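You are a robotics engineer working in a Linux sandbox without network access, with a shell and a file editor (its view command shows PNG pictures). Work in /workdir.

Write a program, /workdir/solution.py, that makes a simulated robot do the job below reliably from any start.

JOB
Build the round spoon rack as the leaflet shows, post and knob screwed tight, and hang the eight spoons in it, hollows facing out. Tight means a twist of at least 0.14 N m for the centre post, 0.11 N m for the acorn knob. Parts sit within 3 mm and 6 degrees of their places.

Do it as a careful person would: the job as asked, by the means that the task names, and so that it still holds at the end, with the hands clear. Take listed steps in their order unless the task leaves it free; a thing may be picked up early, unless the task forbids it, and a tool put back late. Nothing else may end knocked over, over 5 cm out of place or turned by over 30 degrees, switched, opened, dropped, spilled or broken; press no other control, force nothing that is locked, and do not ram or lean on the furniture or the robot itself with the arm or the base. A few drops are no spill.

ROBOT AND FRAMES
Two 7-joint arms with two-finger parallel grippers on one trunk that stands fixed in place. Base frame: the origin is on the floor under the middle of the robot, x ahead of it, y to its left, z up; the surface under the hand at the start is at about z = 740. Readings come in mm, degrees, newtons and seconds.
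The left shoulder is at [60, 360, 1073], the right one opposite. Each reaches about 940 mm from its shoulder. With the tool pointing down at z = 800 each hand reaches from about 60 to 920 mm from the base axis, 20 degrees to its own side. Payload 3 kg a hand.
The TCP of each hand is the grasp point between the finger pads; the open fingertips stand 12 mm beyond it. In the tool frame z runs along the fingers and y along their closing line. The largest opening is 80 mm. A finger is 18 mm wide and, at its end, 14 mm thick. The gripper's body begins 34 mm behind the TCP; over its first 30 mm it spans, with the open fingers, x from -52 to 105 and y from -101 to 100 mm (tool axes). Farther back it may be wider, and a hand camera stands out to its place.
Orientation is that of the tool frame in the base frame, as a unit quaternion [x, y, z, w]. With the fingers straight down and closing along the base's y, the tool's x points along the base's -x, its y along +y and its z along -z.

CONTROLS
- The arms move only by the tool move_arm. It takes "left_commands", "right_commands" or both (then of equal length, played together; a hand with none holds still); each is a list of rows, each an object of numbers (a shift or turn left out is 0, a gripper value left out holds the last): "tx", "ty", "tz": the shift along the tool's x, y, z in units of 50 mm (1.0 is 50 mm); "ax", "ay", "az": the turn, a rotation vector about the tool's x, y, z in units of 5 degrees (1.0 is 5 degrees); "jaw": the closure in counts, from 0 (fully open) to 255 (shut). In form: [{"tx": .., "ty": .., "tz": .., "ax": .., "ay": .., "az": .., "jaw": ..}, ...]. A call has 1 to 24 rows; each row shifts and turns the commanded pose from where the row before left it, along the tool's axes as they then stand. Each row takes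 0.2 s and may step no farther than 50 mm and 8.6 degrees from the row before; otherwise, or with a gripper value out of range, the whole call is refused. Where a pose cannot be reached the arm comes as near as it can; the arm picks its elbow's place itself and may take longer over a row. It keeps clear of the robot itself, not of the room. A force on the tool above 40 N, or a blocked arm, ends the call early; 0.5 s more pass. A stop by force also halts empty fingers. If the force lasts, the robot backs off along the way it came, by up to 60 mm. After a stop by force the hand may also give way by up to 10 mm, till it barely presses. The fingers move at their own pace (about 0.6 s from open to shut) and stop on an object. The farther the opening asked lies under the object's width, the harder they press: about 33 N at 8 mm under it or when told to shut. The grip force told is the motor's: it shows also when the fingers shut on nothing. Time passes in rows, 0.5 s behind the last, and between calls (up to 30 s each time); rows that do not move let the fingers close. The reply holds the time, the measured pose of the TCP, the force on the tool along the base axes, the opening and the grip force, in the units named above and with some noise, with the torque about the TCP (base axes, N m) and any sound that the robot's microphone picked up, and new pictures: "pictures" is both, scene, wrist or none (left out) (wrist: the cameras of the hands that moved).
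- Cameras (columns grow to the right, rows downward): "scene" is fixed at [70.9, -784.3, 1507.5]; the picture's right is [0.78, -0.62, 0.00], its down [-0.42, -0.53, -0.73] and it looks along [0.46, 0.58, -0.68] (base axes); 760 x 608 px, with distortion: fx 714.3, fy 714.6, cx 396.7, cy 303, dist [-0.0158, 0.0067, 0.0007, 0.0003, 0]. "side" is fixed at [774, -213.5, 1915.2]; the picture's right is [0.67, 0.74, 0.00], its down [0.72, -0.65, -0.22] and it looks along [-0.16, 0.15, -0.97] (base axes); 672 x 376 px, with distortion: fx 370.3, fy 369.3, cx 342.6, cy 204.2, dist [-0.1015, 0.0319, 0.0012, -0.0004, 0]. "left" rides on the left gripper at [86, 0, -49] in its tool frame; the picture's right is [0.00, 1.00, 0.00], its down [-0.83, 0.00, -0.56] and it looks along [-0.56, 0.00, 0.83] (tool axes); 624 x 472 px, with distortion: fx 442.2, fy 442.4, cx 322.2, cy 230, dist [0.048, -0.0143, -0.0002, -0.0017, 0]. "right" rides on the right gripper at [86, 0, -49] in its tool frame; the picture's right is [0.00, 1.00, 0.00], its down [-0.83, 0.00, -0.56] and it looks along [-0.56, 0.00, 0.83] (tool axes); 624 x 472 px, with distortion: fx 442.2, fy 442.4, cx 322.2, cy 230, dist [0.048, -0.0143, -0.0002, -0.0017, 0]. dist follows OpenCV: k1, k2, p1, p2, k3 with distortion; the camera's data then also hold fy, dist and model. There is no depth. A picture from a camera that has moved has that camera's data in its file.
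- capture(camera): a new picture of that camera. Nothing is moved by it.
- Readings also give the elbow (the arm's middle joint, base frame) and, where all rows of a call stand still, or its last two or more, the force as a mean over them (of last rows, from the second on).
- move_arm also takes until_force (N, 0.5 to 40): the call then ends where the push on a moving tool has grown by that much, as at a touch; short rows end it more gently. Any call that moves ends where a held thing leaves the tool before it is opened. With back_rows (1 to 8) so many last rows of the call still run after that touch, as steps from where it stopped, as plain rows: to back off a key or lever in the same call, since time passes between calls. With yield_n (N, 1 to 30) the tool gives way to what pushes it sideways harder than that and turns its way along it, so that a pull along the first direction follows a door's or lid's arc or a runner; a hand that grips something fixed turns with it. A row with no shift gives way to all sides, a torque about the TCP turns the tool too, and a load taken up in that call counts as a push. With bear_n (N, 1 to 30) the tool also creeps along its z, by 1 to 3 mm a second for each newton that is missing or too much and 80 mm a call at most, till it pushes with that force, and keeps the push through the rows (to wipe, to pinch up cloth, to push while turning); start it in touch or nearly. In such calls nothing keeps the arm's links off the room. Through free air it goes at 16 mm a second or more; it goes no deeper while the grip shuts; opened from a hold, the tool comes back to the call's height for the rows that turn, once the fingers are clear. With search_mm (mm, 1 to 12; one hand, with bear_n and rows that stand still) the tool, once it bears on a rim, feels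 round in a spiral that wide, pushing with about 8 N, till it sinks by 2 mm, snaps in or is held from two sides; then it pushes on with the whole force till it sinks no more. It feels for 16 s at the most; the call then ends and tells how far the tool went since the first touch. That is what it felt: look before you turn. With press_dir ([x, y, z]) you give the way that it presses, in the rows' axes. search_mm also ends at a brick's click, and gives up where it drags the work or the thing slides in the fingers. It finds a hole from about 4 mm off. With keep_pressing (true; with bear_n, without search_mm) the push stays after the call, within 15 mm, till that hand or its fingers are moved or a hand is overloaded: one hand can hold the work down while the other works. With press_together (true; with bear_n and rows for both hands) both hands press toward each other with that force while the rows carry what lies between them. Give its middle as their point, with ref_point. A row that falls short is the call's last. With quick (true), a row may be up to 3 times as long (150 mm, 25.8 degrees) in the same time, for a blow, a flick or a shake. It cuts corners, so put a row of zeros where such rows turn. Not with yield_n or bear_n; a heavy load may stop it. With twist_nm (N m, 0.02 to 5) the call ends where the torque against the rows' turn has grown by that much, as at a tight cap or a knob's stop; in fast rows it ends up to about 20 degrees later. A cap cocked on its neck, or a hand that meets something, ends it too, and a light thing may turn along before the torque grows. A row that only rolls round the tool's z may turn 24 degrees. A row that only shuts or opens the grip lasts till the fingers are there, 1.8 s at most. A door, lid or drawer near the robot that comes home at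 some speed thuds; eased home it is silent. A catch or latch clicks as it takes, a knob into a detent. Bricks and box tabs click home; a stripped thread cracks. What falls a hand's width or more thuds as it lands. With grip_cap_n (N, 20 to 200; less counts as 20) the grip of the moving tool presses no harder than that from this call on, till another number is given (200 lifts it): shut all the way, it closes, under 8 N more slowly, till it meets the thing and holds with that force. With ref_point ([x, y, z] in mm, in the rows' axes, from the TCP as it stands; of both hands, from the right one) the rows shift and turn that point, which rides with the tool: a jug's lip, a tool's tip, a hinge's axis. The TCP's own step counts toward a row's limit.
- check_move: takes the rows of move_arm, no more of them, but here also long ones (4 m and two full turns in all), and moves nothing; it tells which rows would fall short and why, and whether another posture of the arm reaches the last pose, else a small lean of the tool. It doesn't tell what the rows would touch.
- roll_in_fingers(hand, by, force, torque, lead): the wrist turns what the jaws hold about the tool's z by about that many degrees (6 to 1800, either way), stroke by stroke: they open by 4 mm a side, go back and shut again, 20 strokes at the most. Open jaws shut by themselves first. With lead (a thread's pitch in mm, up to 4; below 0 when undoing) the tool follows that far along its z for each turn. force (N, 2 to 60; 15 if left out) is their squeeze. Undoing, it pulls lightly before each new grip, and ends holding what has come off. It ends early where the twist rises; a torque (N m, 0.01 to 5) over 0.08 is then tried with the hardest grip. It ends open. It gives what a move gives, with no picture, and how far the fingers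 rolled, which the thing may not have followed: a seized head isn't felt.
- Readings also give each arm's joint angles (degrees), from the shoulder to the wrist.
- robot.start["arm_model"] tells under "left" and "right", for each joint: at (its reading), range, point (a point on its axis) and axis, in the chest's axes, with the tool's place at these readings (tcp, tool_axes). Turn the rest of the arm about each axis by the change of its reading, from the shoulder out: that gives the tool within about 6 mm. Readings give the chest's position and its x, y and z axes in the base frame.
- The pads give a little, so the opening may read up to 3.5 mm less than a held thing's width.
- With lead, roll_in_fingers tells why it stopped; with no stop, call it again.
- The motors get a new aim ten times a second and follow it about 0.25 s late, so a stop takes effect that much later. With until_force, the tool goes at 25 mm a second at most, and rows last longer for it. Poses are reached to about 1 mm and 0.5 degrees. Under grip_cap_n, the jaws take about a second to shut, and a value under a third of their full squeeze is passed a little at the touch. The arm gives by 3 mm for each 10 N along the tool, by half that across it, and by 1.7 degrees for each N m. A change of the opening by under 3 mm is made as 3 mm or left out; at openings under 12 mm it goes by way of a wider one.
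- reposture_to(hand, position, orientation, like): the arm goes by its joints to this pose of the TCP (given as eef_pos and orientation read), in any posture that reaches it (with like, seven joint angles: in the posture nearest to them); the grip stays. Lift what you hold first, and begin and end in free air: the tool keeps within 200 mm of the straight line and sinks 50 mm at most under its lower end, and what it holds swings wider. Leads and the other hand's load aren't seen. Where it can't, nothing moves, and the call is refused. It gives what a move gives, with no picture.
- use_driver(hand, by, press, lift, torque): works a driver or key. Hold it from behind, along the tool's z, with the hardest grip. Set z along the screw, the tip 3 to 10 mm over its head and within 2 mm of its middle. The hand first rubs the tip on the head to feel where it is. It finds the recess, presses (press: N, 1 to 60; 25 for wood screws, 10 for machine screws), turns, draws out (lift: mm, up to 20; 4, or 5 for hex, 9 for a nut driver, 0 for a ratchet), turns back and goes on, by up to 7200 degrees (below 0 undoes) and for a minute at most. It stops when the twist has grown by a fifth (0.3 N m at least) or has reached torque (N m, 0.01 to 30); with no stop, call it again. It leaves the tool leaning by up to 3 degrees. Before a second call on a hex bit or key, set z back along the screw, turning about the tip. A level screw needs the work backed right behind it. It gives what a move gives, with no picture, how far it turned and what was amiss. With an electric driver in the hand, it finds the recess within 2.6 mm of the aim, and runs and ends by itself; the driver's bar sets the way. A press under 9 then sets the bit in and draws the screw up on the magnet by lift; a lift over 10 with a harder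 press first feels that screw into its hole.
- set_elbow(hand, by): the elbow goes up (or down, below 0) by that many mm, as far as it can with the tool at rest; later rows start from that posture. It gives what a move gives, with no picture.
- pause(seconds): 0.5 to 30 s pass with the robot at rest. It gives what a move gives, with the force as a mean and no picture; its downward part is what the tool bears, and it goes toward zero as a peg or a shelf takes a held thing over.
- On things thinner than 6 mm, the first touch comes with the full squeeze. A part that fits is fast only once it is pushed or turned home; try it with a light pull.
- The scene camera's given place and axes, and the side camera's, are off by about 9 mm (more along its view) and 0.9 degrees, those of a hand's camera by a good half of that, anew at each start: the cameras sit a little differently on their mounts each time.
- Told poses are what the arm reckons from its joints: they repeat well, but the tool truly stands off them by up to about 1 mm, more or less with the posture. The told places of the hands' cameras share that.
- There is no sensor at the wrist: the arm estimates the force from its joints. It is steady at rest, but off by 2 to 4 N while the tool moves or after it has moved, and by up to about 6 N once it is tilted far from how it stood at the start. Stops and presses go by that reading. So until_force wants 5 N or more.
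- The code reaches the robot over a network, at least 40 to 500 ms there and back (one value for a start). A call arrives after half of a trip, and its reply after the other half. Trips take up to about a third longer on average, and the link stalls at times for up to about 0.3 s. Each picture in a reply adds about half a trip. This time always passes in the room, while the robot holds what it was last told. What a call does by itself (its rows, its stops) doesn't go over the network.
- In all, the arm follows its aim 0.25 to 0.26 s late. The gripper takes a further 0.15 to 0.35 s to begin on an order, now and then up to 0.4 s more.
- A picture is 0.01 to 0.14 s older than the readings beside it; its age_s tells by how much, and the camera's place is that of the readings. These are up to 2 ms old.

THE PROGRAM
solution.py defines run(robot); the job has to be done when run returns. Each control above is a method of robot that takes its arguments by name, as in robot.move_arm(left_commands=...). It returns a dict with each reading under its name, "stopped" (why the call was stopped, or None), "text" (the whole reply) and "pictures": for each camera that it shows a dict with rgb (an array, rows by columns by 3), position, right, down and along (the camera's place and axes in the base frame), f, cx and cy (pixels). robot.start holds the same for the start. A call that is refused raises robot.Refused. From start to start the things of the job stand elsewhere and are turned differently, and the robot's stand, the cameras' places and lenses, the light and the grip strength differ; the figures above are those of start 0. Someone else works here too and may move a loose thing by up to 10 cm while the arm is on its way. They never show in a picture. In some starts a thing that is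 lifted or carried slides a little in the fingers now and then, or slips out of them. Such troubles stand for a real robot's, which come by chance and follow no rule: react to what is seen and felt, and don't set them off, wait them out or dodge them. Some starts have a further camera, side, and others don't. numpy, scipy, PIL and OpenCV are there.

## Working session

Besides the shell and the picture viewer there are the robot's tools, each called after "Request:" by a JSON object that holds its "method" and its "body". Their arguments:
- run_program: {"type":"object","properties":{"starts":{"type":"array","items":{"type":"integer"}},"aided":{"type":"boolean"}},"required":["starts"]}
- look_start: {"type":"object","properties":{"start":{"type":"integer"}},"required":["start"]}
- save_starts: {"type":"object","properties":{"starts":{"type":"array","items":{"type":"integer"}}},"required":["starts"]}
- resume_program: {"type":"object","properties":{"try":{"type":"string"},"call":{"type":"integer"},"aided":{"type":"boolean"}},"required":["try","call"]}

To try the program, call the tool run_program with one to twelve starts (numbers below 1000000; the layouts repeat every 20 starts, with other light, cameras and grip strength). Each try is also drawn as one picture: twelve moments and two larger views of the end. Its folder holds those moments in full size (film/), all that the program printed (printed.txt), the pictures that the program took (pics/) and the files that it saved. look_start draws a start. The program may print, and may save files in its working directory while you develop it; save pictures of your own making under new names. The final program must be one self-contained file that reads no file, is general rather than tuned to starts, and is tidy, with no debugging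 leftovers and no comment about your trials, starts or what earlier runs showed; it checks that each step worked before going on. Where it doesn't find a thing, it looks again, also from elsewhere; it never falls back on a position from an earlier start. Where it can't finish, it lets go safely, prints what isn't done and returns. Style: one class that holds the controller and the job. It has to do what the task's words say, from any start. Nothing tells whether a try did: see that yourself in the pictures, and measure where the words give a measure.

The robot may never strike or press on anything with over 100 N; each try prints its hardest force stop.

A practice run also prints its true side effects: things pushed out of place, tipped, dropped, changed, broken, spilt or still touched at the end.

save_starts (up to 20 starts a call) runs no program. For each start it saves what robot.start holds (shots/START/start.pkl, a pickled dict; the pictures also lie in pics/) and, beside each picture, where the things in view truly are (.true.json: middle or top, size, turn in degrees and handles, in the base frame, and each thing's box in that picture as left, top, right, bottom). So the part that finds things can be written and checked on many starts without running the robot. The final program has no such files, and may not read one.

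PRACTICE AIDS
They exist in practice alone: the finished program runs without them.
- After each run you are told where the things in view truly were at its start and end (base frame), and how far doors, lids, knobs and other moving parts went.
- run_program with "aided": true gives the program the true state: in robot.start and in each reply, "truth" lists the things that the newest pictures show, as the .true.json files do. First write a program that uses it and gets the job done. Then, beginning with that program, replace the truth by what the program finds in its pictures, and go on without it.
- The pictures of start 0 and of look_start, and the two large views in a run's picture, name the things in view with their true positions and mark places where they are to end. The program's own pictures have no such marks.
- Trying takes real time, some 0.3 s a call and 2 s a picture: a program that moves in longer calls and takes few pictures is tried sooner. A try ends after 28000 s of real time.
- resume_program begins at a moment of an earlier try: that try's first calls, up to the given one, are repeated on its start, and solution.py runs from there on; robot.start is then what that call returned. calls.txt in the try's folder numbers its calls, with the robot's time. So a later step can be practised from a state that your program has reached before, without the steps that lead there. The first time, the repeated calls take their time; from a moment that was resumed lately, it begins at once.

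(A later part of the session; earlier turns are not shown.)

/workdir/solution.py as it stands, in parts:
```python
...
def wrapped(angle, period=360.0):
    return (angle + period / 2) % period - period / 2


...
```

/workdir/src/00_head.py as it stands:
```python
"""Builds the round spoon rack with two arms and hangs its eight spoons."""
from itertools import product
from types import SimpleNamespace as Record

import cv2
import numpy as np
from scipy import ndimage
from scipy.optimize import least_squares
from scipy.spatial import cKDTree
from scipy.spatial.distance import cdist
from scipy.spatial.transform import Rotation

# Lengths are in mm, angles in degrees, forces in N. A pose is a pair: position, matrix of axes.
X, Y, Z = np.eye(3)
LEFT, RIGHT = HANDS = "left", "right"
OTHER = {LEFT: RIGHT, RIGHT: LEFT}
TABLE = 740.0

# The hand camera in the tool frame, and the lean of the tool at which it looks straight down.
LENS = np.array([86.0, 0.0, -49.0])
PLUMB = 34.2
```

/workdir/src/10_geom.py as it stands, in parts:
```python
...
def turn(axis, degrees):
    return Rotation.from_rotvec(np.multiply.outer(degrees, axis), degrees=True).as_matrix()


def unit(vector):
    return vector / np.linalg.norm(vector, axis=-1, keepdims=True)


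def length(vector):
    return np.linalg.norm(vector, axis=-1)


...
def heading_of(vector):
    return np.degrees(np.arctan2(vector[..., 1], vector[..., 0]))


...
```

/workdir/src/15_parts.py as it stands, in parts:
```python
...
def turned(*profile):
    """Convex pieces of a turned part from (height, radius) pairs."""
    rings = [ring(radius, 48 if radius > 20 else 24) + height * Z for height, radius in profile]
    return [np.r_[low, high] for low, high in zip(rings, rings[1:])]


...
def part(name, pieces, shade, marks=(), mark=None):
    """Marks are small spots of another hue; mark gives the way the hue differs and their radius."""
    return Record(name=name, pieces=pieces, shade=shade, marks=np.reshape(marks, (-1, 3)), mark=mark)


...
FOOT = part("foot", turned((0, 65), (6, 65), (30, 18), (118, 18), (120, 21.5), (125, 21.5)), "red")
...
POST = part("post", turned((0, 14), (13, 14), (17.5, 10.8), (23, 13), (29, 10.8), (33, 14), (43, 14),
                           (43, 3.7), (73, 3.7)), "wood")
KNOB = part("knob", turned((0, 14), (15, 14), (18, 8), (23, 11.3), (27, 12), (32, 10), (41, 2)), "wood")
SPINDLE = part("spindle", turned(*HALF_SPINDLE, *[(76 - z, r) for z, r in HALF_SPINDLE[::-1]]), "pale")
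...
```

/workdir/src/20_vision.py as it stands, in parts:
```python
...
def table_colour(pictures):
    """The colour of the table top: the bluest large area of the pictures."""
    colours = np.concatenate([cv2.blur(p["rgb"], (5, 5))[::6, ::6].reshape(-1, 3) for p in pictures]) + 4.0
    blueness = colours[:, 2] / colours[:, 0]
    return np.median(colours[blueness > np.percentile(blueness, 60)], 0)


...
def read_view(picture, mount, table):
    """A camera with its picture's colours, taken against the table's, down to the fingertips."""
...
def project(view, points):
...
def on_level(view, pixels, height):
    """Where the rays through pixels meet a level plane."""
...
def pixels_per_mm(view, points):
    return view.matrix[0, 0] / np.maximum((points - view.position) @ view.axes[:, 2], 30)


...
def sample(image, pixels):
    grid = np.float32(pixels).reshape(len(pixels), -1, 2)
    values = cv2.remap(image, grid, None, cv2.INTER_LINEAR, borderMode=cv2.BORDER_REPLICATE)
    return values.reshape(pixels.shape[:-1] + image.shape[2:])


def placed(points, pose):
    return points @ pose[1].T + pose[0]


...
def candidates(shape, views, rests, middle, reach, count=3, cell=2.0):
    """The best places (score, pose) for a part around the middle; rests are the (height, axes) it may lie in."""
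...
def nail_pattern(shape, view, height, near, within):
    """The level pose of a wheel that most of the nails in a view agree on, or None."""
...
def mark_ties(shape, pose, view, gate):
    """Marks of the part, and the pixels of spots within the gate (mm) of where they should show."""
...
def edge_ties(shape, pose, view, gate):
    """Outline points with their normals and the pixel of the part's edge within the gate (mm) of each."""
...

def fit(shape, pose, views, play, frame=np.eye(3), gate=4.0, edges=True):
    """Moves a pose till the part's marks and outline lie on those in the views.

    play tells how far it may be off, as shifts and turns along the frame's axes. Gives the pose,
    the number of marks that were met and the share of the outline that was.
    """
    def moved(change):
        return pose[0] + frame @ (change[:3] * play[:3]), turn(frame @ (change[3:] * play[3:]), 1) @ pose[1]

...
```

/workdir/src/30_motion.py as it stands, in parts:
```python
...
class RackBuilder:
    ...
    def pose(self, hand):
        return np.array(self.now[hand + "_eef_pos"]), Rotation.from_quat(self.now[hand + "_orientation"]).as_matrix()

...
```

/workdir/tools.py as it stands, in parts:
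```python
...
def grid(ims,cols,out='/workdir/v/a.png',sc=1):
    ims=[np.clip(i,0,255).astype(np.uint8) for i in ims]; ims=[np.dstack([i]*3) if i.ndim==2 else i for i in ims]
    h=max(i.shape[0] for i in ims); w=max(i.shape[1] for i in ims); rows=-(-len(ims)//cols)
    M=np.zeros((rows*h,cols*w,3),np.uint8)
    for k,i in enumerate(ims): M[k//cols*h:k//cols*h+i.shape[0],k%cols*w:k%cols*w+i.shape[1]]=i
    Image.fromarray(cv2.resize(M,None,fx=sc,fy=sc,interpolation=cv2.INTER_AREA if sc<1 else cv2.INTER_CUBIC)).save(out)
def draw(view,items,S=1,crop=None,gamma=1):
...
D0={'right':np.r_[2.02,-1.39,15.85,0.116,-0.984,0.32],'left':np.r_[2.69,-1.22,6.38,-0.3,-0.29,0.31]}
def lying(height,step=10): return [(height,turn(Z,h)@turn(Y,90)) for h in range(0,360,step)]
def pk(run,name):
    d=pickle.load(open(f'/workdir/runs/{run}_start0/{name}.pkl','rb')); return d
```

View /workdir/v/a.png

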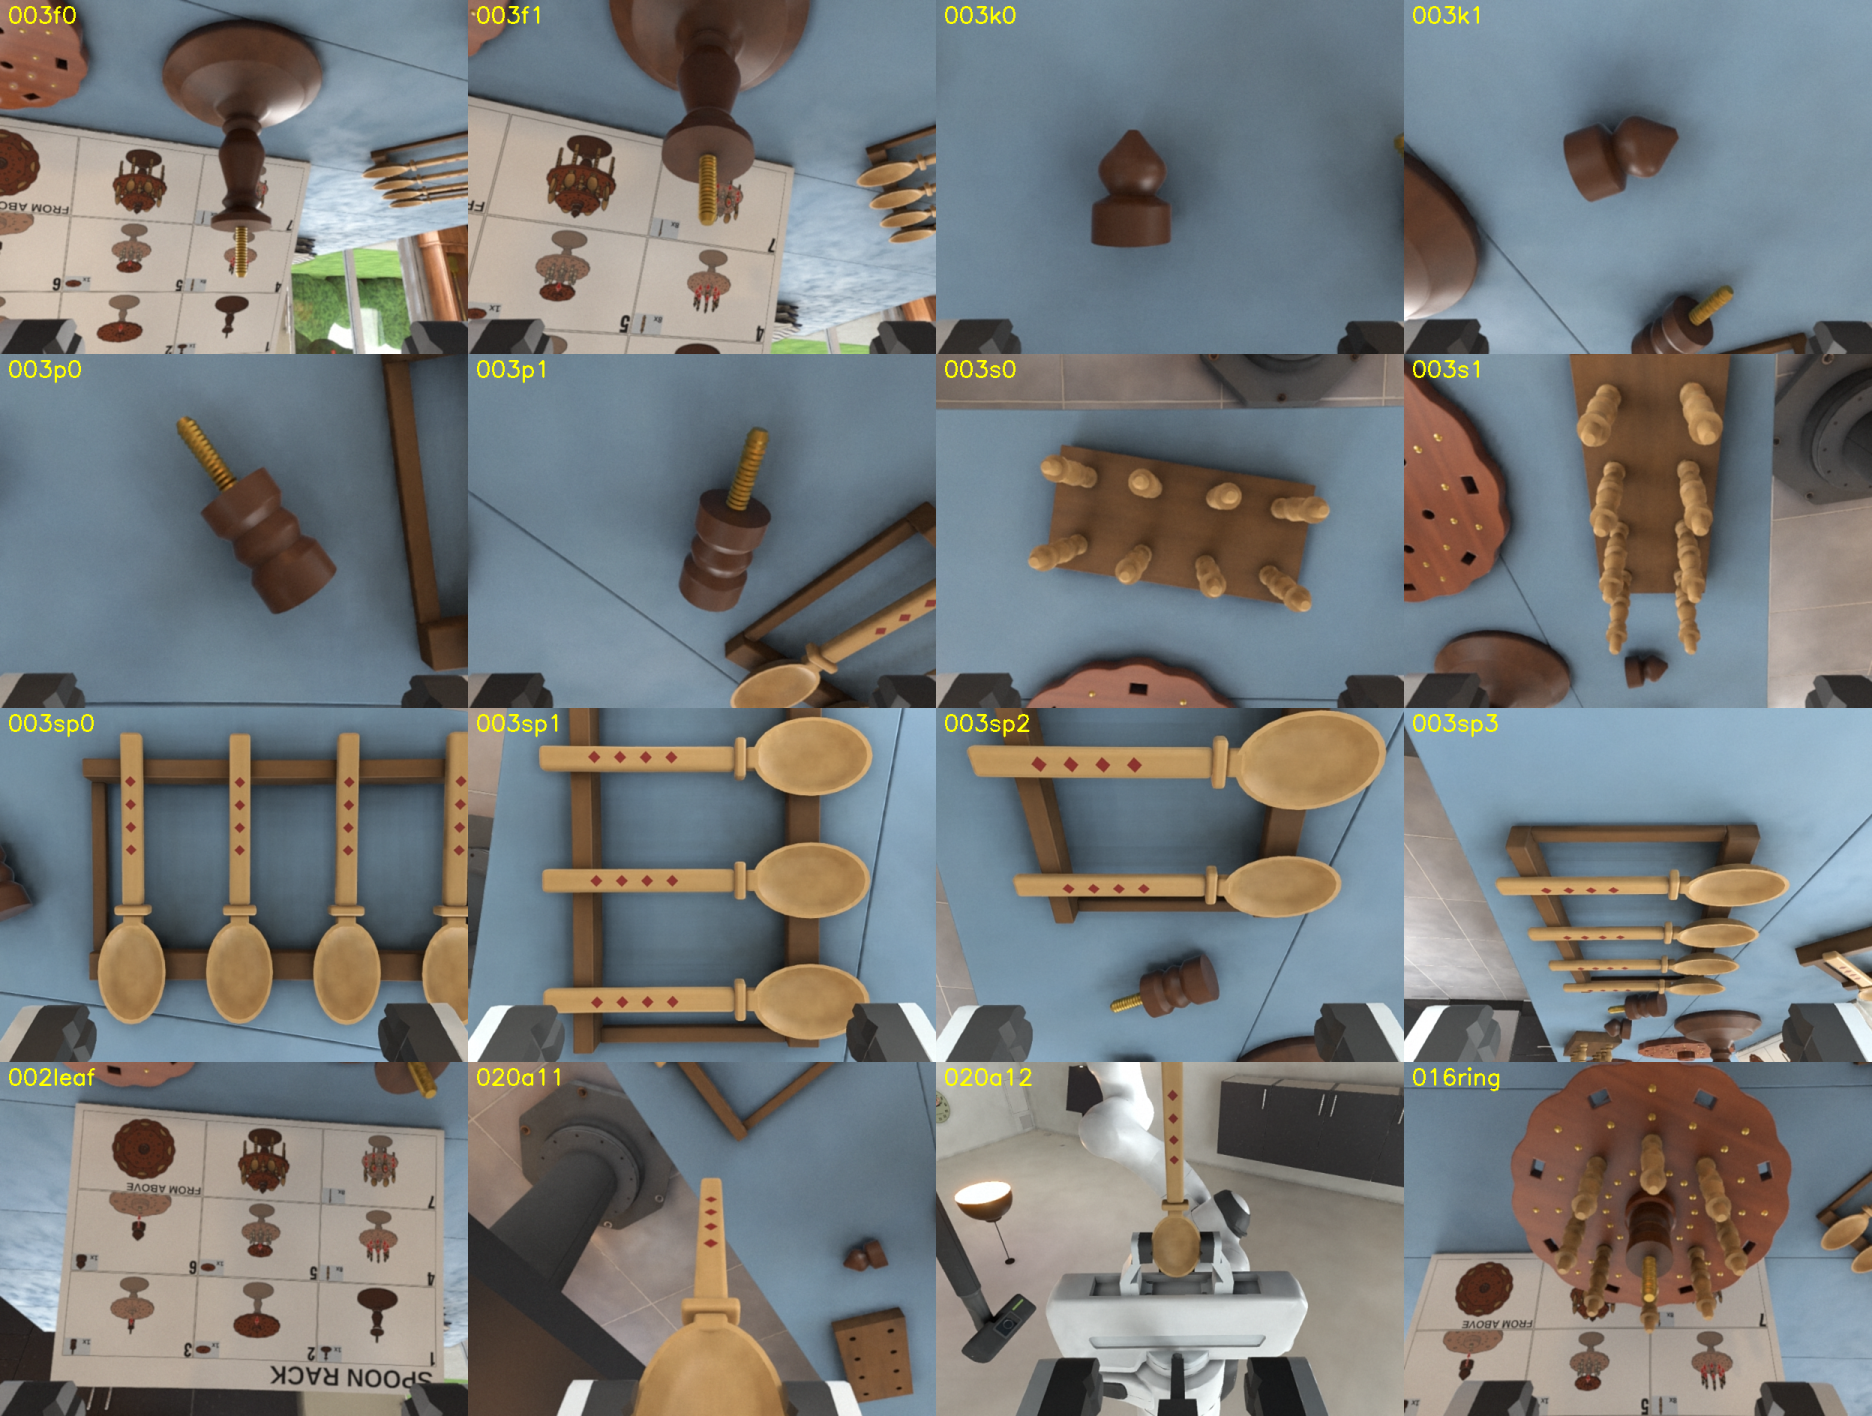

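```bash
cd /workdir && cat >> tools.py <<'EOF'
def V0(run,name,hand='right'):
    d=pk(run,name); return read_view(d,D0[hand],TC[hand])
TC={'right':table_colour([pk('003','k0'),pk('003','p0')]),'left':table_colour([pk('017','a0')])}
def rect(view,origin,u,v,ur,vr,S=5,step=10):
    us=np.arange(ur[0],ur[1],1/S); vs=np.arange(vr[1],vr[0],-1/S)
    P=origin+us[None,:,None]*u+vs[:,None,None]*v
    im=sample(view.picture['rgb'],project(view,P)).copy(); im=np.uint8(255*(im/255.)**.7)
    for a in range(int(np.ceil(ur[0]/step))*step,ur[1],step):
        x=int((a-ur[0])*S); im[::3,x]=(0,255,255); cv2.putText(im,str(a),(x+1,10),0,.35,(255,255,0),1)
    for a in range(int(np.ceil(vr[0]/step))*step,vr[1],step):
        y=min(int((vr[1]-a)*S),len(im)-1); im[y,::3]=(0,255,255); cv2.putText(im,str(a),(1,y-1),0,.35,(255,255,0),1)
    return im
EOF
cat > /tmp/t.py <<'EOF'
exec(open('/workdir/tools.py').read())
for n in 'f0 f1 k0 p0 s0 s1 sp0 sp1'.split(): d=pk('003',n); print(n,d['position'],d['along'],d['right'])
v=V0('003','f0'); o=np.array([691.5,-95,740]); d=o-v.position; d[2]=0; u=np.cross(Z,unit(d))
a=rect(v,o,u,Z,(-75,75),(-10,165),5)
v=V0('003','k0'); c=candidates(KNOB,[v],lying(754),v.position,100,1); f=fit(KNOB,c[0][1],[v],[10,10,.1,.01,.01,20]); print(c[0][0],f)
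b=rect(v,f.pose[0],np.cross(Z,f.pose[1][:,2]),f.pose[1][:,2],(-25,25),(-10,50),12,5)
v=V0('003','p0'); c=candidates(POST,[v],lying(754),v.position,100,1); f=fit(POST,c[0][1],[v],[10,10,.1,.01,.01,20]); print(c[0][0],f)
c=rect(v,f.pose[0],np.cross(Z,f.pose[1][:,2]),f.pose[1][:,2],(-25,25),(-6,80),10,5)
grid([np.hstack([np.pad(i,((0,880-len(i)),(0,0),(0,0))) for i in (a,b,c)])],1)
EOF
python3 /tmp/t.py
```

```text
f0 [ 462.9 -179.5  921.3] [ 0.88  0.33 -0.36] [-0.35  0.94  0.  ]
f1 [ 569.5 -139.6  972.7] [ 0.76  0.28 -0.58] [-0.34  0.94  0.  ]
k0 [536.8 -79.1 888. ] [ 0.04  0.   -1.  ] [-0.01  1.    0.  ]
p0 [560.6  19.2 887. ] [ 0.04  0.01 -1.  ] [-0.    1.    0.01]
s0 [ 494.7 -275.2  989.2] [ 0.07  0.   -1.  ] [0. 1. 0.]
s1 [ 491.1 -386.6  955.3] [ 0.1   0.55 -0.83] [-0.98  0.18 -0.  ]
sp0 [543.3 164.1 946.1] [ 0.02  0.   -1.  ] [-0.16  0.99  0.  ]
sp1 [546.3 168.  925.9] [ 0.   -0.02 -1.  ] [ 0.99  0.15 -0.  ]
0.7789061 namespace(pose=(array([566.59, -95.75, 745.51]), array([[ 0.,  0., -1.],
       [-0., -1., -0.],
       [-1.,  0., -0.]])), marks=0, outline=np.float64(0.6165978057969056))
0.73683023 namespace(pose=(array([586.12,  41.83, 752.12]), array([[ 0.  ,  0.58, -0.81],
       [ 0.  , -0.81, -0.58],
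       [-1.  , -0.  , -0.  ]])), marks=0, outline=np.float64(0.881787086797494))
```

View /workdir/v/a.png

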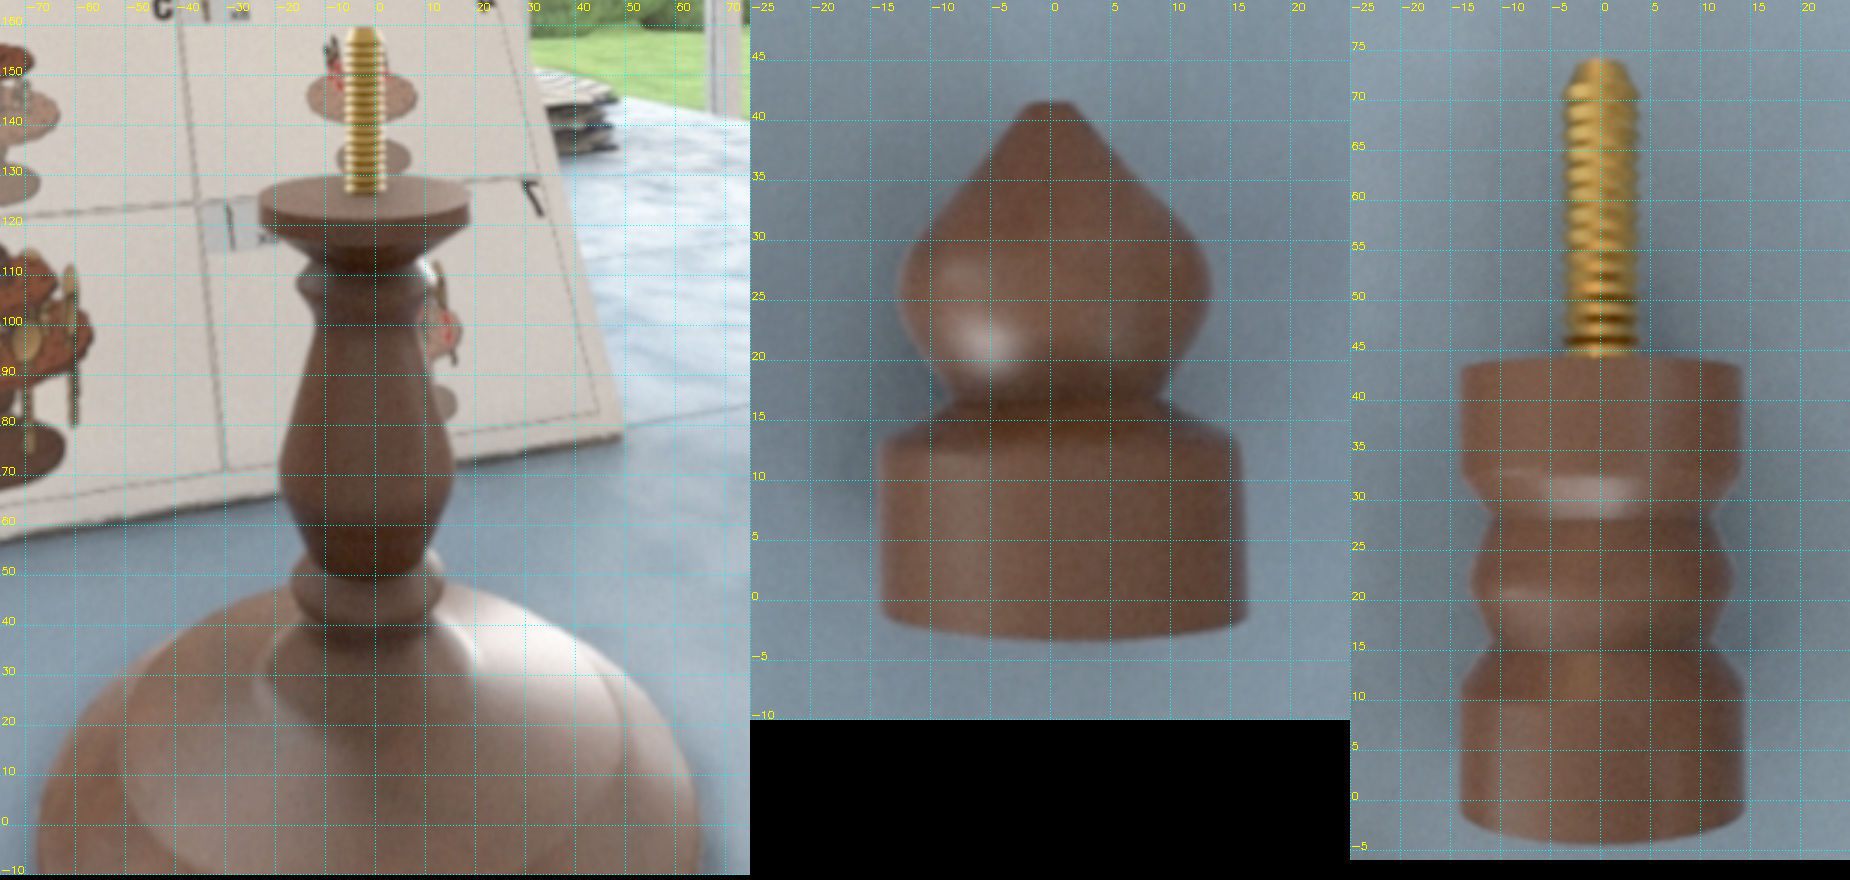

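```bash
cd /workdir && python3 - <<'EOF'
import re
s=open('src/20_vision.py').read()
i=s.index('def fit(')
s=s[:i]+'''def adjust(misses, change, scale, trust=1.0):
    """Robust least squares for unknowns that are each expected within about 1 of zero."""
    for _ in range(4):
        miss = misses(change)
        gain = (np.array([misses(change + step) for step in 1e-3 * np.eye(len(change))]) - miss) * 1e3
        weighed = gain * trust / (1 + (miss / scale) ** 2)
        change = change - np.linalg.solve(weighed @ gain.T + 0.2 * np.eye(len(change)), weighed @ miss + 0.2 * change)
    return change


def nudged(pose, change, frame=np.eye(3)):
    return pose[0] + frame @ change[:3], turn(frame @ change[3:], 1) @ pose[1]


def fit(shape, pose, views, play, frame=np.eye(3), gate=4.0, edges=True):
    """Moves a pose till the part's marks and outline lie on those in the views.

    play tells how far it may be off, as shifts and turns along the frame's axes. Gives the pose,
    the number of marks that were met and the share of the outline that was.
    """
    def misses(change):
        at = nudged(pose, change * play, frame)
        return np.concatenate(
            [(project(view, placed(points, at)) - pixels).ravel() for view, points, pixels in marks] +
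            [((project(view, placed(points, at)) - pixels) * normals).sum(1) for view, points, normals, pixels, _ in lines])

    change = np.zeros(6)
    for width in (gate, gate / 2, min(gate / 2, 1.5), 1.0):
        now = nudged(pose, change * play, frame)
        marks = [(view, *mark_ties(shape, now, view, width)) for view in views]
        lines = [(view, *edge_ties(shape, now, view, width)) for view in views if edges]
        count = 2 * sum(len(tie[1]) for tie in marks)
        sure = np.concatenate([line[4] for line in lines] + [[]])
        scale = np.mean([pixels_per_mm(view, now[0]) for view in views])
        change = adjust(misses, change, 0.5 + 0.25 * width * scale, np.r_[np.ones(count), sure * 25 * len(views) / (len(sure) + 50)])
    miss = np.abs(misses(change))
    return Record(pose=nudged(pose, change * play, frame), marks=(length(miss[:count].reshape(-1, 2)) < 2).sum(),
                  outline=(sure * (miss[count:] < 0.8 + 0.3 * scale)).sum() / (len(sure) + 5))
'''
open('src/20_vision.py','w').write(s)
s=open('src/15_parts.py').read()
s=re.sub(r'FOOT = .*\n','''FOOT = part("foot", turned((0, 65), (7, 65), (14, 50), (26, 21), (36, 11), (68, 17.5), (98, 10), (111, 9),
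                           (120, 21), (125, 21), (125, 3.7), (157, 3.7), (159, 2.5)), "wood")
''',s)
s=re.sub(r'POST = .*\n.*\n','''POST = part("post", turned((0, 14), (11.5, 14), (17, 10.8), (23, 13), (29, 10.8), (33.5, 14), (44, 14),
                           (44, 3.7), (71, 3.7), (74, 2.2)), "wood")
''',s)
s=re.sub(r'KNOB = .*\n','''KNOB = part("knob", turned((0, 14), (14, 14), (17.5, 8.5), (23, 11.3), (27, 12), (31, 10.3), (41, 2)), "wood")
''',s)
open('src/15_parts.py','w').write(s)
s=open('src/00_head.py').read().replace('from scipy.optimize import least_squares\n','')
open('src/00_head.py','w').write(s)
EOF
cat > /tmp/t.py <<'EOF'
exec(open('/workdir/tools.py').read())
ims=[]
def z(im,n=450): return cv2.resize(im,None,fx=n/max(im.shape[:2]),fy=n/max(im.shape[:2]),interpolation=cv2.INTER_AREA)
for sh,ns in ((KNOB,('k0','k1')),(POST,('p0','p1'))):
  for n in ns:
    v=V0('003',n); c=candidates(sh,[v],lying(754),on_level(v,[[320,230]],754)[0],100,1); t=time.time(); f=fit(sh,c[0][1],[v],[10,10,0,0,0,20]); print(n,c[0][0],f.pose[0],heading_of(f.pose[1][:,2]),f.outline,time.time()-t)
    ims.append(z(draw(v,[(sh,f.pose)],3,15,.7)))
for n in ('f0','f1'):
    v=V0('003',n); f=fit(FOOT,(np.array([692,-95,740.]),np.eye(3)),[v],[10,10,0,0,0,0]); print(n,f.pose[0],f.outline); ims.append(z(draw(v,[(FOOT,f.pose)],3,15,.7)))
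for n in ('s0','s1'):
    v=V0('003',n); it=[]
    for p in ((498,-210),(491,-252),(484,-293),(478,-335),(541,-218),(535,-259),(528,-300),(521,-342)):
        f=fit(SPINDLE,(np.r_[p,746.],np.eye(3)),[v],[10,10,0,0,0,0]); print(n,f.pose[0][:2]-p,round(f.outline,2)); it.append((SPINDLE,f.pose))
    ims.append(z(draw(v,it,3,15,.7)))
grid(ims,4)
a=[]
v=V0('010','s0b'); 
v=V0('003','s1'); o=np.array([478,-335,746.]); d=o-v.position; d[2]=0; u=np.cross(Z,unit(d)); 
v=V0('016','ring'); print(v.position)
EOF
python3 /tmp/t.py
```

```text
k0 0.786196 [567.27 -95.12 754.  ] 179.25370158030924 0.5987404653125356 0.019010305404663086
k1 0.7494533 [567.12 -94.65 754.  ] -178.87422404126107 0.4240885337972093 0.019127845764160156
p0 0.72041917 [586.97  42.47 754.  ] -144.10405363693172 0.8036808513064275 0.023487091064453125
p1 0.5720062 [586.6   41.87 754.  ] -144.06560133795642 0.6558946821464116 0.022989511489868164
f0 [697.8  -94.87 740.  ] 0.51072786081185
f1 [697.83 -93.99 740.  ] 0.5909754471361942
s0 [0.54 0.17] 0.96
s0 [0.47 0.65] 0.92
s0 [0.44 0.17] 0.94
s0 [-0.58  0.81] 0.91
s0 [1.04 0.83] 0.85
s0 [-0.13  0.33] 0.87
s0 [-0.02 -0.13] 0.86
s0 [-0.15  0.36] 0.74
s1 [0.49 0.68] 0.64
s1 [0.32 1.  ] 0.66
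s1 [0.21 0.45] 0.89
s1 [-0.81  0.86] 0.97
s1 [0.88 0.88] 0.58
s1 [-0.24  0.32] 0.57
s1 [-0.2  -0.03] 0.71
s1 [-0.4   0.39] 0.86
[ 571.17  -93.16 1084.62]
```

View /workdir/v/a.png

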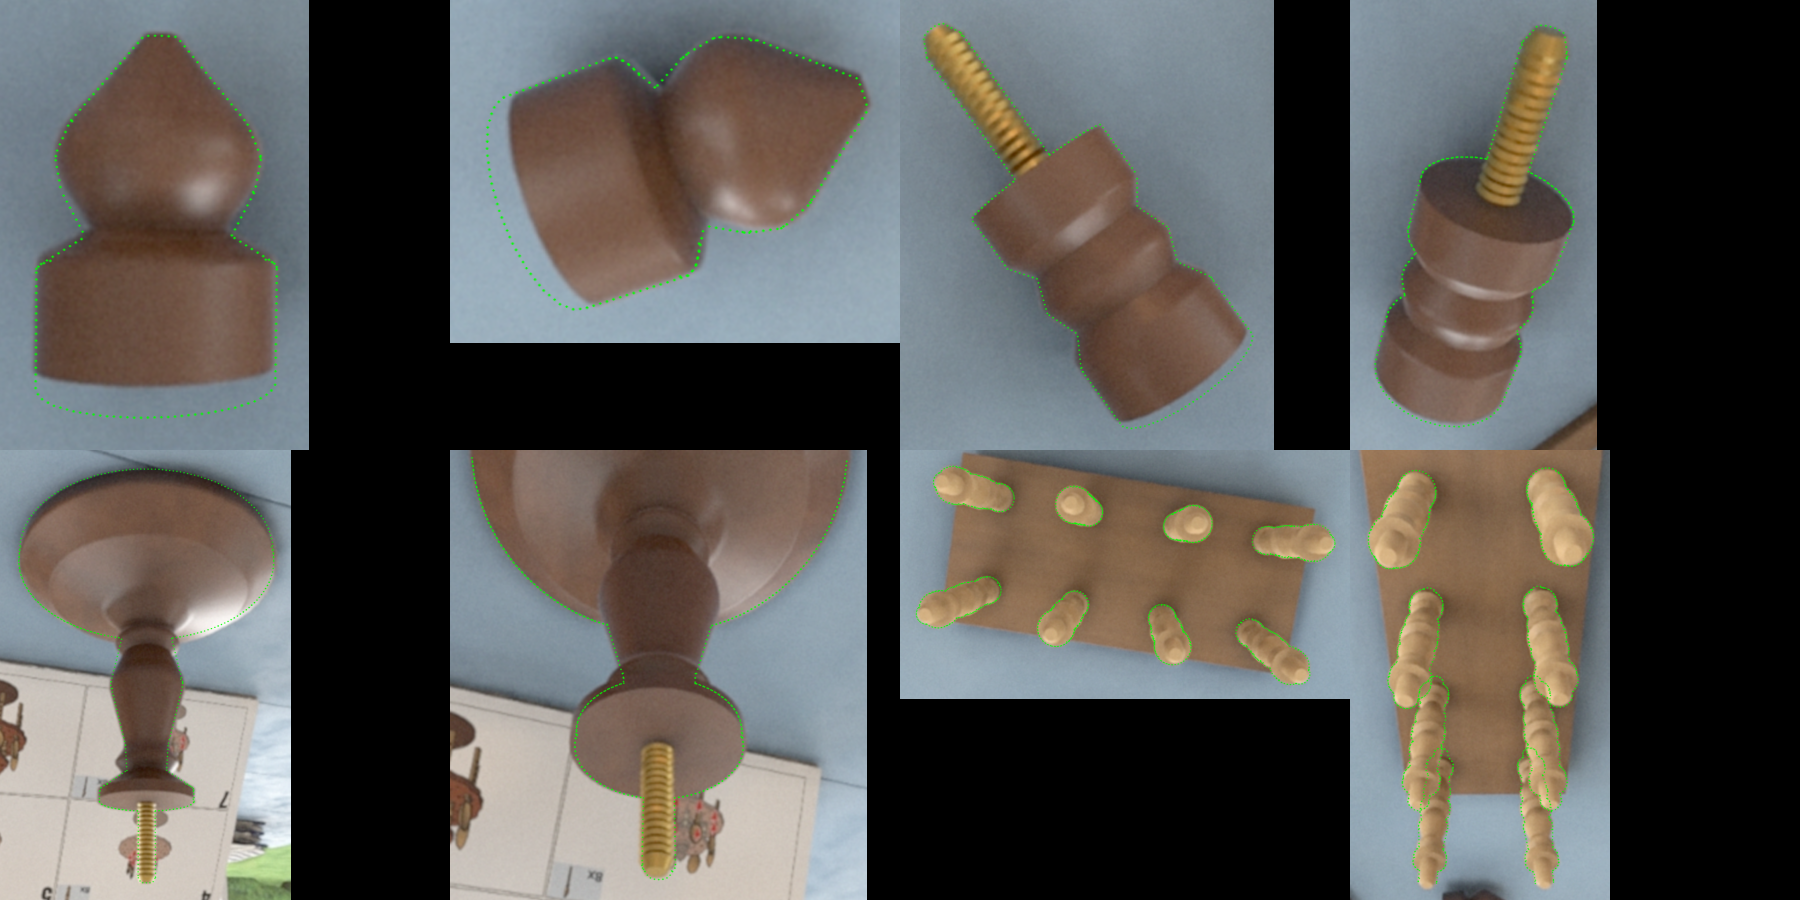

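```bash
cd /workdir && ls runs/003_start0 runs/019_start100; cat > /tmp/t.py <<'EOF'
exec(open('/workdir/tools.py').read())
ims=[]
def z(im,n=450): return cv2.resize(im,None,fx=n/max(im.shape[:2]),fy=n/max(im.shape[:2]),interpolation=cv2.INTER_AREA)
for r,ns in (('003',[f'w{i}' for i in range(8)]+['k1','s1']),('004',[f'a{i}' for i in range(12)])):
  for n in ns:
    v=V0(r,n); po=(np.array([692,-95,740.]),np.eye(3))
    if len(outline(FOOT,po,v)[0])<40: continue
    f=fit(FOOT,po,[v],[10,10,0,0,0,0]); print(r,n,v.position,f.pose[0],f.outline); ims.append(z(draw(v,[(FOOT,po)],3,15,.7)))
for n in ('f0','f1'): ims.append(z(draw(V0('003',n),[(FOOT,po)],3,15,.7)))
grid(ims,4)
for sh,ns in ((KNOB,('k0','k1')),(POST,('p0','p1'))):
    vs=[V0('003',n) for n in ns]; v=vs[0]; c=candidates(sh,[v],lying(754),on_level(v,[[320,230]],754)[0],100,1); f=fit(sh,c[0][1],vs,[10,10,3,10,10,20]); print(f.pose[0],f.pose[1][:,2],f.outline)
EOF
python3 /tmp/t.py
```

```text
runs/003_start0:
c0.pkl
c1.pkl
c2.pkl
calls.txt
f0.pkl
f1.pkl
film
film.png
k0.pkl
k1.pkl
p0.pkl
p1.pkl
pics
printed.txt
s0.pkl
s1.pkl
solution.py
sp0.pkl
sp1.pkl
sp2.pkl
sp3.pkl
w0.pkl
w1.pkl
w2.pkl
w3.pkl
w4.pkl
w5.pkl
w6.pkl
w7.pkl

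runs/019_start100:
calls.txt
film
film.png
pics
printed.txt
solution.py
003 w2 [ 643.35 -411.99  920.3 ] [693.56 -92.39 740.  ] 0.756425868291185
003 w7 [ 502.6  -311.67  953.12] [695.35 -93.72 740.  ] 0.796742272076451
003 k1 [ 514.89 -151.55  862.39] [695.03 -96.92 740.  ] 0.15135867052681434
003 s1 [ 490.52 -378.62  941.4 ] [693.52 -94.51 740.  ] 0.7809322290879765
004 a2 [645.32  82.39 989.81] [687.42 -90.47 740.  ] 0.688
004 a4 [ 454.39  -77.6  1094.51] [693.27 -94.79 740.  ] 0.6478711400700153
004 a7 [  80.31 -775.7  1497.77] [691.87 -93.33 740.  ] 0.08400081661037882
004 a11 [ 544.59  -57.29 1016.12] [691.63 -94.5  740.  ] 0.6241933515016288
[565.82 -95.16 755.95] [-0.98  0.01 -0.18] 0.572075953328689
[586.82  42.41 752.69] [-0.81 -0.59 -0.  ] 0.8059618049555213
```

View /workdir/v/a.png

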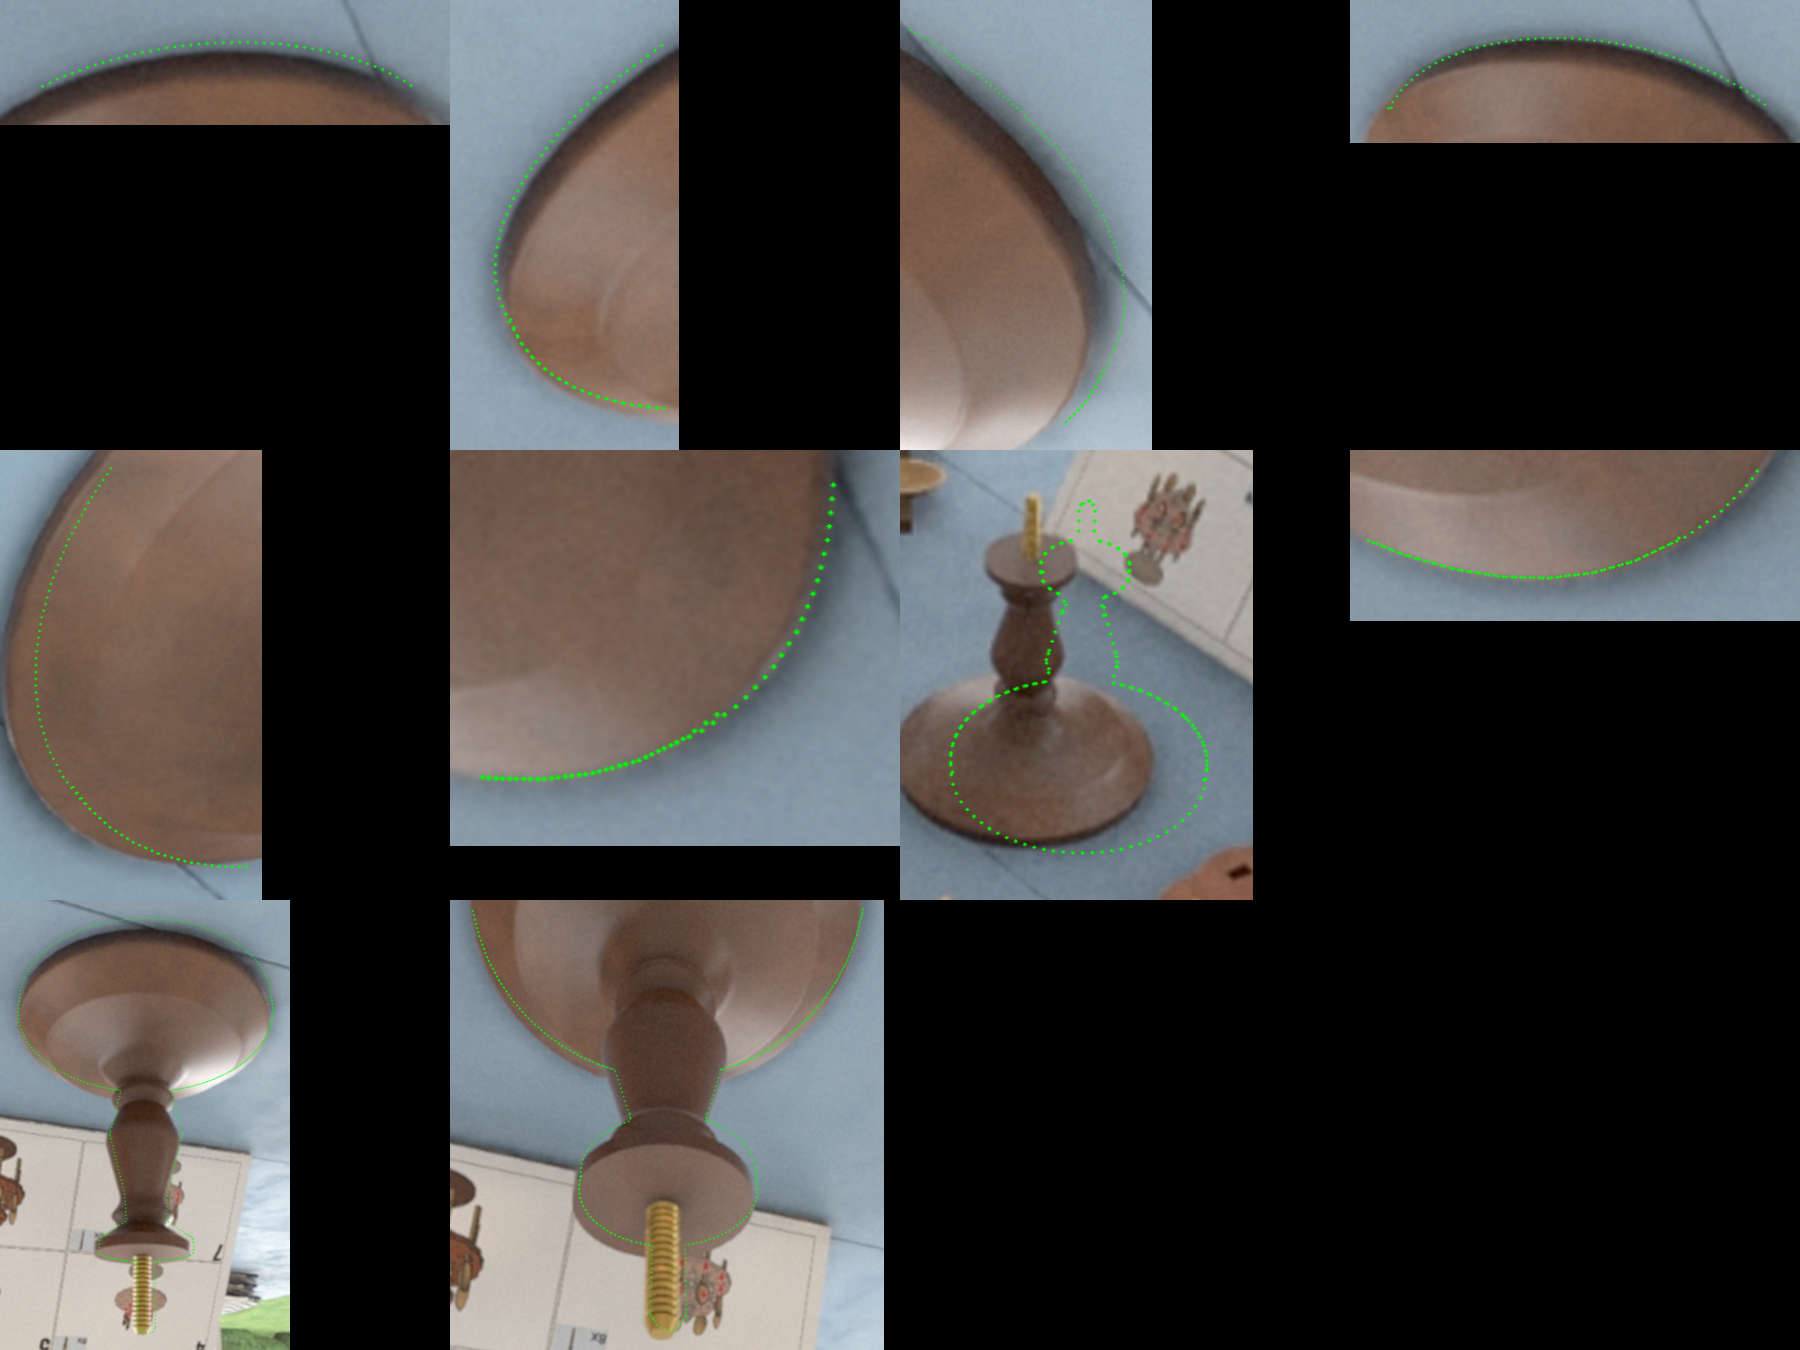

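```bash
cd /workdir && cat > /tmp/t.py <<'EOF'
exec(open('/workdir/tools.py').read())
W=(np.array([703,-312,740.]),turn(Z,-96))
T=[]
for n in [f'w{i}' for i in range(8)]+['f0','s0','s1']:
    v=V0('003',n); p=nail_pattern(WHEEL,v,740,W[0],20)
    if p is None: print(n,'none'); continue
    f=fit(WHEEL,p,[v],[5,5,0,0,0,3],edges=False); print(n,v.position,v.axes[:,2],f.pose[0],wrapped(heading_of(f.pose[1][:,0]),45),f.marks)
    f=fit(WHEEL,f.pose,[v],[5,5,5,0,0,3],edges=False); print('     ',f.pose[0])
EOF
python3 /tmp/t.py; head -c 1500 runs/003_start0/calls.txt; grep -n "f0" -B3 -A3 runs/003_start0/solution.py | tail -20
```

```text
w0 [ 585.88 -310.29  918.51] [ 0.56 -0.02 -0.83] [ 703.23 -311.57  740.  ] -5.948644085250848 40
      [ 703.2  -311.57  740.05]
w1 [ 684.81 -311.03  975.6 ] [ 0.07 -0.01 -1.  ] [ 703.35 -311.73  740.  ] -5.848646295371019 40
      [ 703.32 -311.73  740.32]
w2 [ 643.35 -411.99  920.3 ] [ 0.3   0.48 -0.83] [ 703.36 -311.63  740.  ] -5.9429738960186 40
      [ 703.2  -311.88  740.54]
w3 [ 714.53 -384.43  952.79] [-0.04  0.33 -0.94] [ 703.51 -311.74  740.  ] -5.881477089781129 40
      [ 703.53 -311.91  740.62]
w4 [ 645.7  -210.01  919.76] [ 0.26 -0.49 -0.83] [ 703.34 -311.52  740.  ] -5.904843177043034 40
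      [ 703.33 -311.52  740.01]
w5 [ 716.96 -240.85  953.57] [-0.07 -0.32 -0.95] [ 703.49 -311.7   740.  ] -5.846351254780437 40
      [ 703.5  -311.62  740.27]
w6 [ 637.35 -271.55  861.97] [ 0.47 -0.3  -0.83] [ 703.2 -311.6  740. ] -5.931224013504675 37
      [ 703.18 -311.59  740.05]
w7 [ 502.6  -311.67  953.12] [ 0.7  -0.01 -0.72] [ 703.4  -311.74  740.  ] -5.954071240024206 40
      [ 703.06 -311.74  740.39]
f0 [ 475.6  -172.61  914.34] [ 0.88  0.31 -0.36] [ 700.38 -310.94  740.  ] 16.69960487224276 5
      [ 702.68 -311.7   738.47]
s0 none
s1 [ 490.52 -378.62  941.4 ] [ 0.12  0.55 -0.83] [ 702.61 -313.11  740.  ] -5.975089526671063 8
      [ 702.48 -313.18  740.16]
1 1.4 s move_arm
2 2.5 s move_arm
3 3.5 s move_arm
4 6.2 s move_arm
5 7.0 s move_arm
6 7.8 s move_arm
7 8.7 s move_arm
8 9.5 s move_arm
9 10.3 s move_arm
10 11.2 s move_arm
11 12.0 s move_arm
12 12.9 s move_arm
13 13.7 s move_arm
14 14.5 s move_arm
15 15.4 s move_arm
16 16.3 s move_arm
17 17.2 s move_arm
18 18.0 s move_arm
19 18.8 s move_arm
20 19.7 s move_arm
21 21.1 s move_arm
22 22.6 s move_arm
23 24.0 s move_arm
24 26.2 s move_arm
25 27.8 s move_arm
26 29.2 s move_arm
27 30.4 s move_arm
28 32.4 s move_arm
29 32.6 s capture
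30 34.4 s move_arm
31 35.6 s move_arm
32 35.8 s capture
33 38.3 s move_arm
34 39.5 s move_arm
35 39.7 s capture
36 41.6 s move_arm
37 42.8 s move_arm
38 42.9 s capture
39 46.2 s move_arm
40 48.5 s move_arm
41 49.7 s move_arm
42 49.9 s capture
43 51.8 s move_arm
44 53.0 s move_arm
45 53.1 s capture
46 55.7 s move_arm
47 56.9 s move_arm
48 57.0 s capture
49 58.8 s move_arm
50 60.0 s move_arm
51 60.2 s capture
52 62.3 s move_arm
53 63.5 s move_arm
54 63.6 s capture
55 65.2 s move_arm
56 66.4 s move_arm
57 66.5 s capture
58 69.5 s move_arm
59 70.7 s move_arm
60 70.8 s capture
61 73.6 s move_arm
62 75.2 s move_arm
63 76.5 s move_arm
64 76.6 s capture
65 79.5 s move_arm
66 80.7 s move_arm
67 80.9 s capture
68 83.6 s move_arm
69 85.4 s move_arm
70 86.6 s move_arm
71 86.8 s capture
72 89.5 s move_arm
73 90.7 s move_arm
74 90.8 s capture
75 93.5 s move_arm
76 94.8 s move_arm
77 94.9 s capture
78 97.2 s move_arm
79 98.5 s move_arm
80 98.6 s capture
81 101.0 s mov90-    look(h,[567,20,752],135,ry(32)@DOWN,'p0')
91-    look(h,[567,20,752],150,rz(50)@DOWN,'p1')
92-    d.go(h,[533,-150,1000],DOWN)
93:    look(h,[692,-95,830],260,rz(20)@ry(-35)@DOWN,'f0')
94-    look(h,[692,-95,880],160,rz(20)@ry(-20)@DOWN,'f1')
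95-    d.go(h,[533,-312,1000],DOWN)
96-    h='left'
```

```bash
cd /workdir && cat > /tmp/t.py <<'EOF'
exec(open('/workdir/tools.py').read())
W=(np.array([703.3,-311.6,740.]),turn(Z,-5.9))
ims=[]
for n in ['f0','s0','s1']:
    v=V0('003',n); m,px=mark_ties(WHEEL,W,v,3); print(n,(project(v,placed(m,W))-px).tolist().__repr__()[:0],np.round(project(v,placed(m,W))-px,1).tolist())
    ims.append(draw(v,[(WHEEL,W)],4,15,.7))
grid(ims,3)
EOF
python3 /tmp/t.py; cat runs/003_start0/printed.txt | tail -15
```

```text
f0  [[-0.4, 2.8], [-0.1, 2.9], [-0.1, 3.0], [0.1, 3.9], [-0.2, 2.6], [0.2, 3.8]]
s0  []
s1  [[0.4, 2.1], [0.5, 2.4], [0.1, 2.4], [0.3, 3.0], [0.2, 3.3], [0.4, 1.8], [0.2, 2.4], [0.3, 3.6]]
age 0.042
right go [ 533. -312. 1000.] err [0.2 0.5 0.1] ang 0.26 F [-0.5, 3.9, -1.0] w 80.0 q [5.1, -7.0, 0.8, 137.9, -0.1, 49.1, 6.1] None t 110.0
left go [588.  171.5 858. ] err [0.3 0.1 0.7] ang 0.26 F [1.0, 2.2, 0.9] w 80.0 q [10.1, 35.9, 6.0, 97.7, 10.1, 77.1, 20.2] None t 111.7
   still [587.9, 171.9, 858.5] [-0.077, 0.956, -0.023, -0.282] [1.3, 2.3, 0.1] [-0.44, 0.11, 0.07] 112.9
age 0.042
left go [553.6 123.6 838. ] err [ 0.1 -0.2  0.3] ang 0.4 F [-1.7, 1.9, 0.2] w 80.0 q [21.3, 32.4, 12.5, 108.7, -33.4, 67.7, -27.4] None t 116.2
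   still [553.9, 123.6, 838.1] [0.623, 0.729, 0.185, -0.216] [-1.6, 1.5, 0.0] [-0.22, -0.34, -0.06] 117.4
age 0.023
left go [553.5 117.4 847.6] err [-0.1 -0.1  0.5] ang 0.27 F [-1.4, 1.9, -0.8] w 80.0 q [3.8, 22.7, 21.6, 126.8, -15.0, 33.1, -44.5] None t 119.2
   still [553.4, 117.8, 847.6] [0.65, 0.76, -0.001, -0.003] [-1.4, 2.3, -0.8] [-0.43, -0.02, 0.21] 120.5
age 0.031
left go [520.2 335.8 850.5] err [ 0.1 -0.  -1.6] ang 0.62 F [0.4, 1.1, 0.0] w 80.0 q [-45.0, 14.3, 43.9, 145.7, 27.2, 23.5, -108.3] None t 122.3
   still [520.6, 335.3, 848.9] [0.64, 0.748, -0.113, 0.134] [0.0, 2.0, -0.6] [-0.47, 0.07, -0.03] 123.6
age 0.025
left go [ 533.  312. 1000.] err [-0.2  0.6 -0.2] ang 0.28 F [0.0, 2.4, -1.2] w 80.0 q [-39.7, -10.0, 45.1, 138.0, 9.1, 49.4, -0.9] None t 126.6
```

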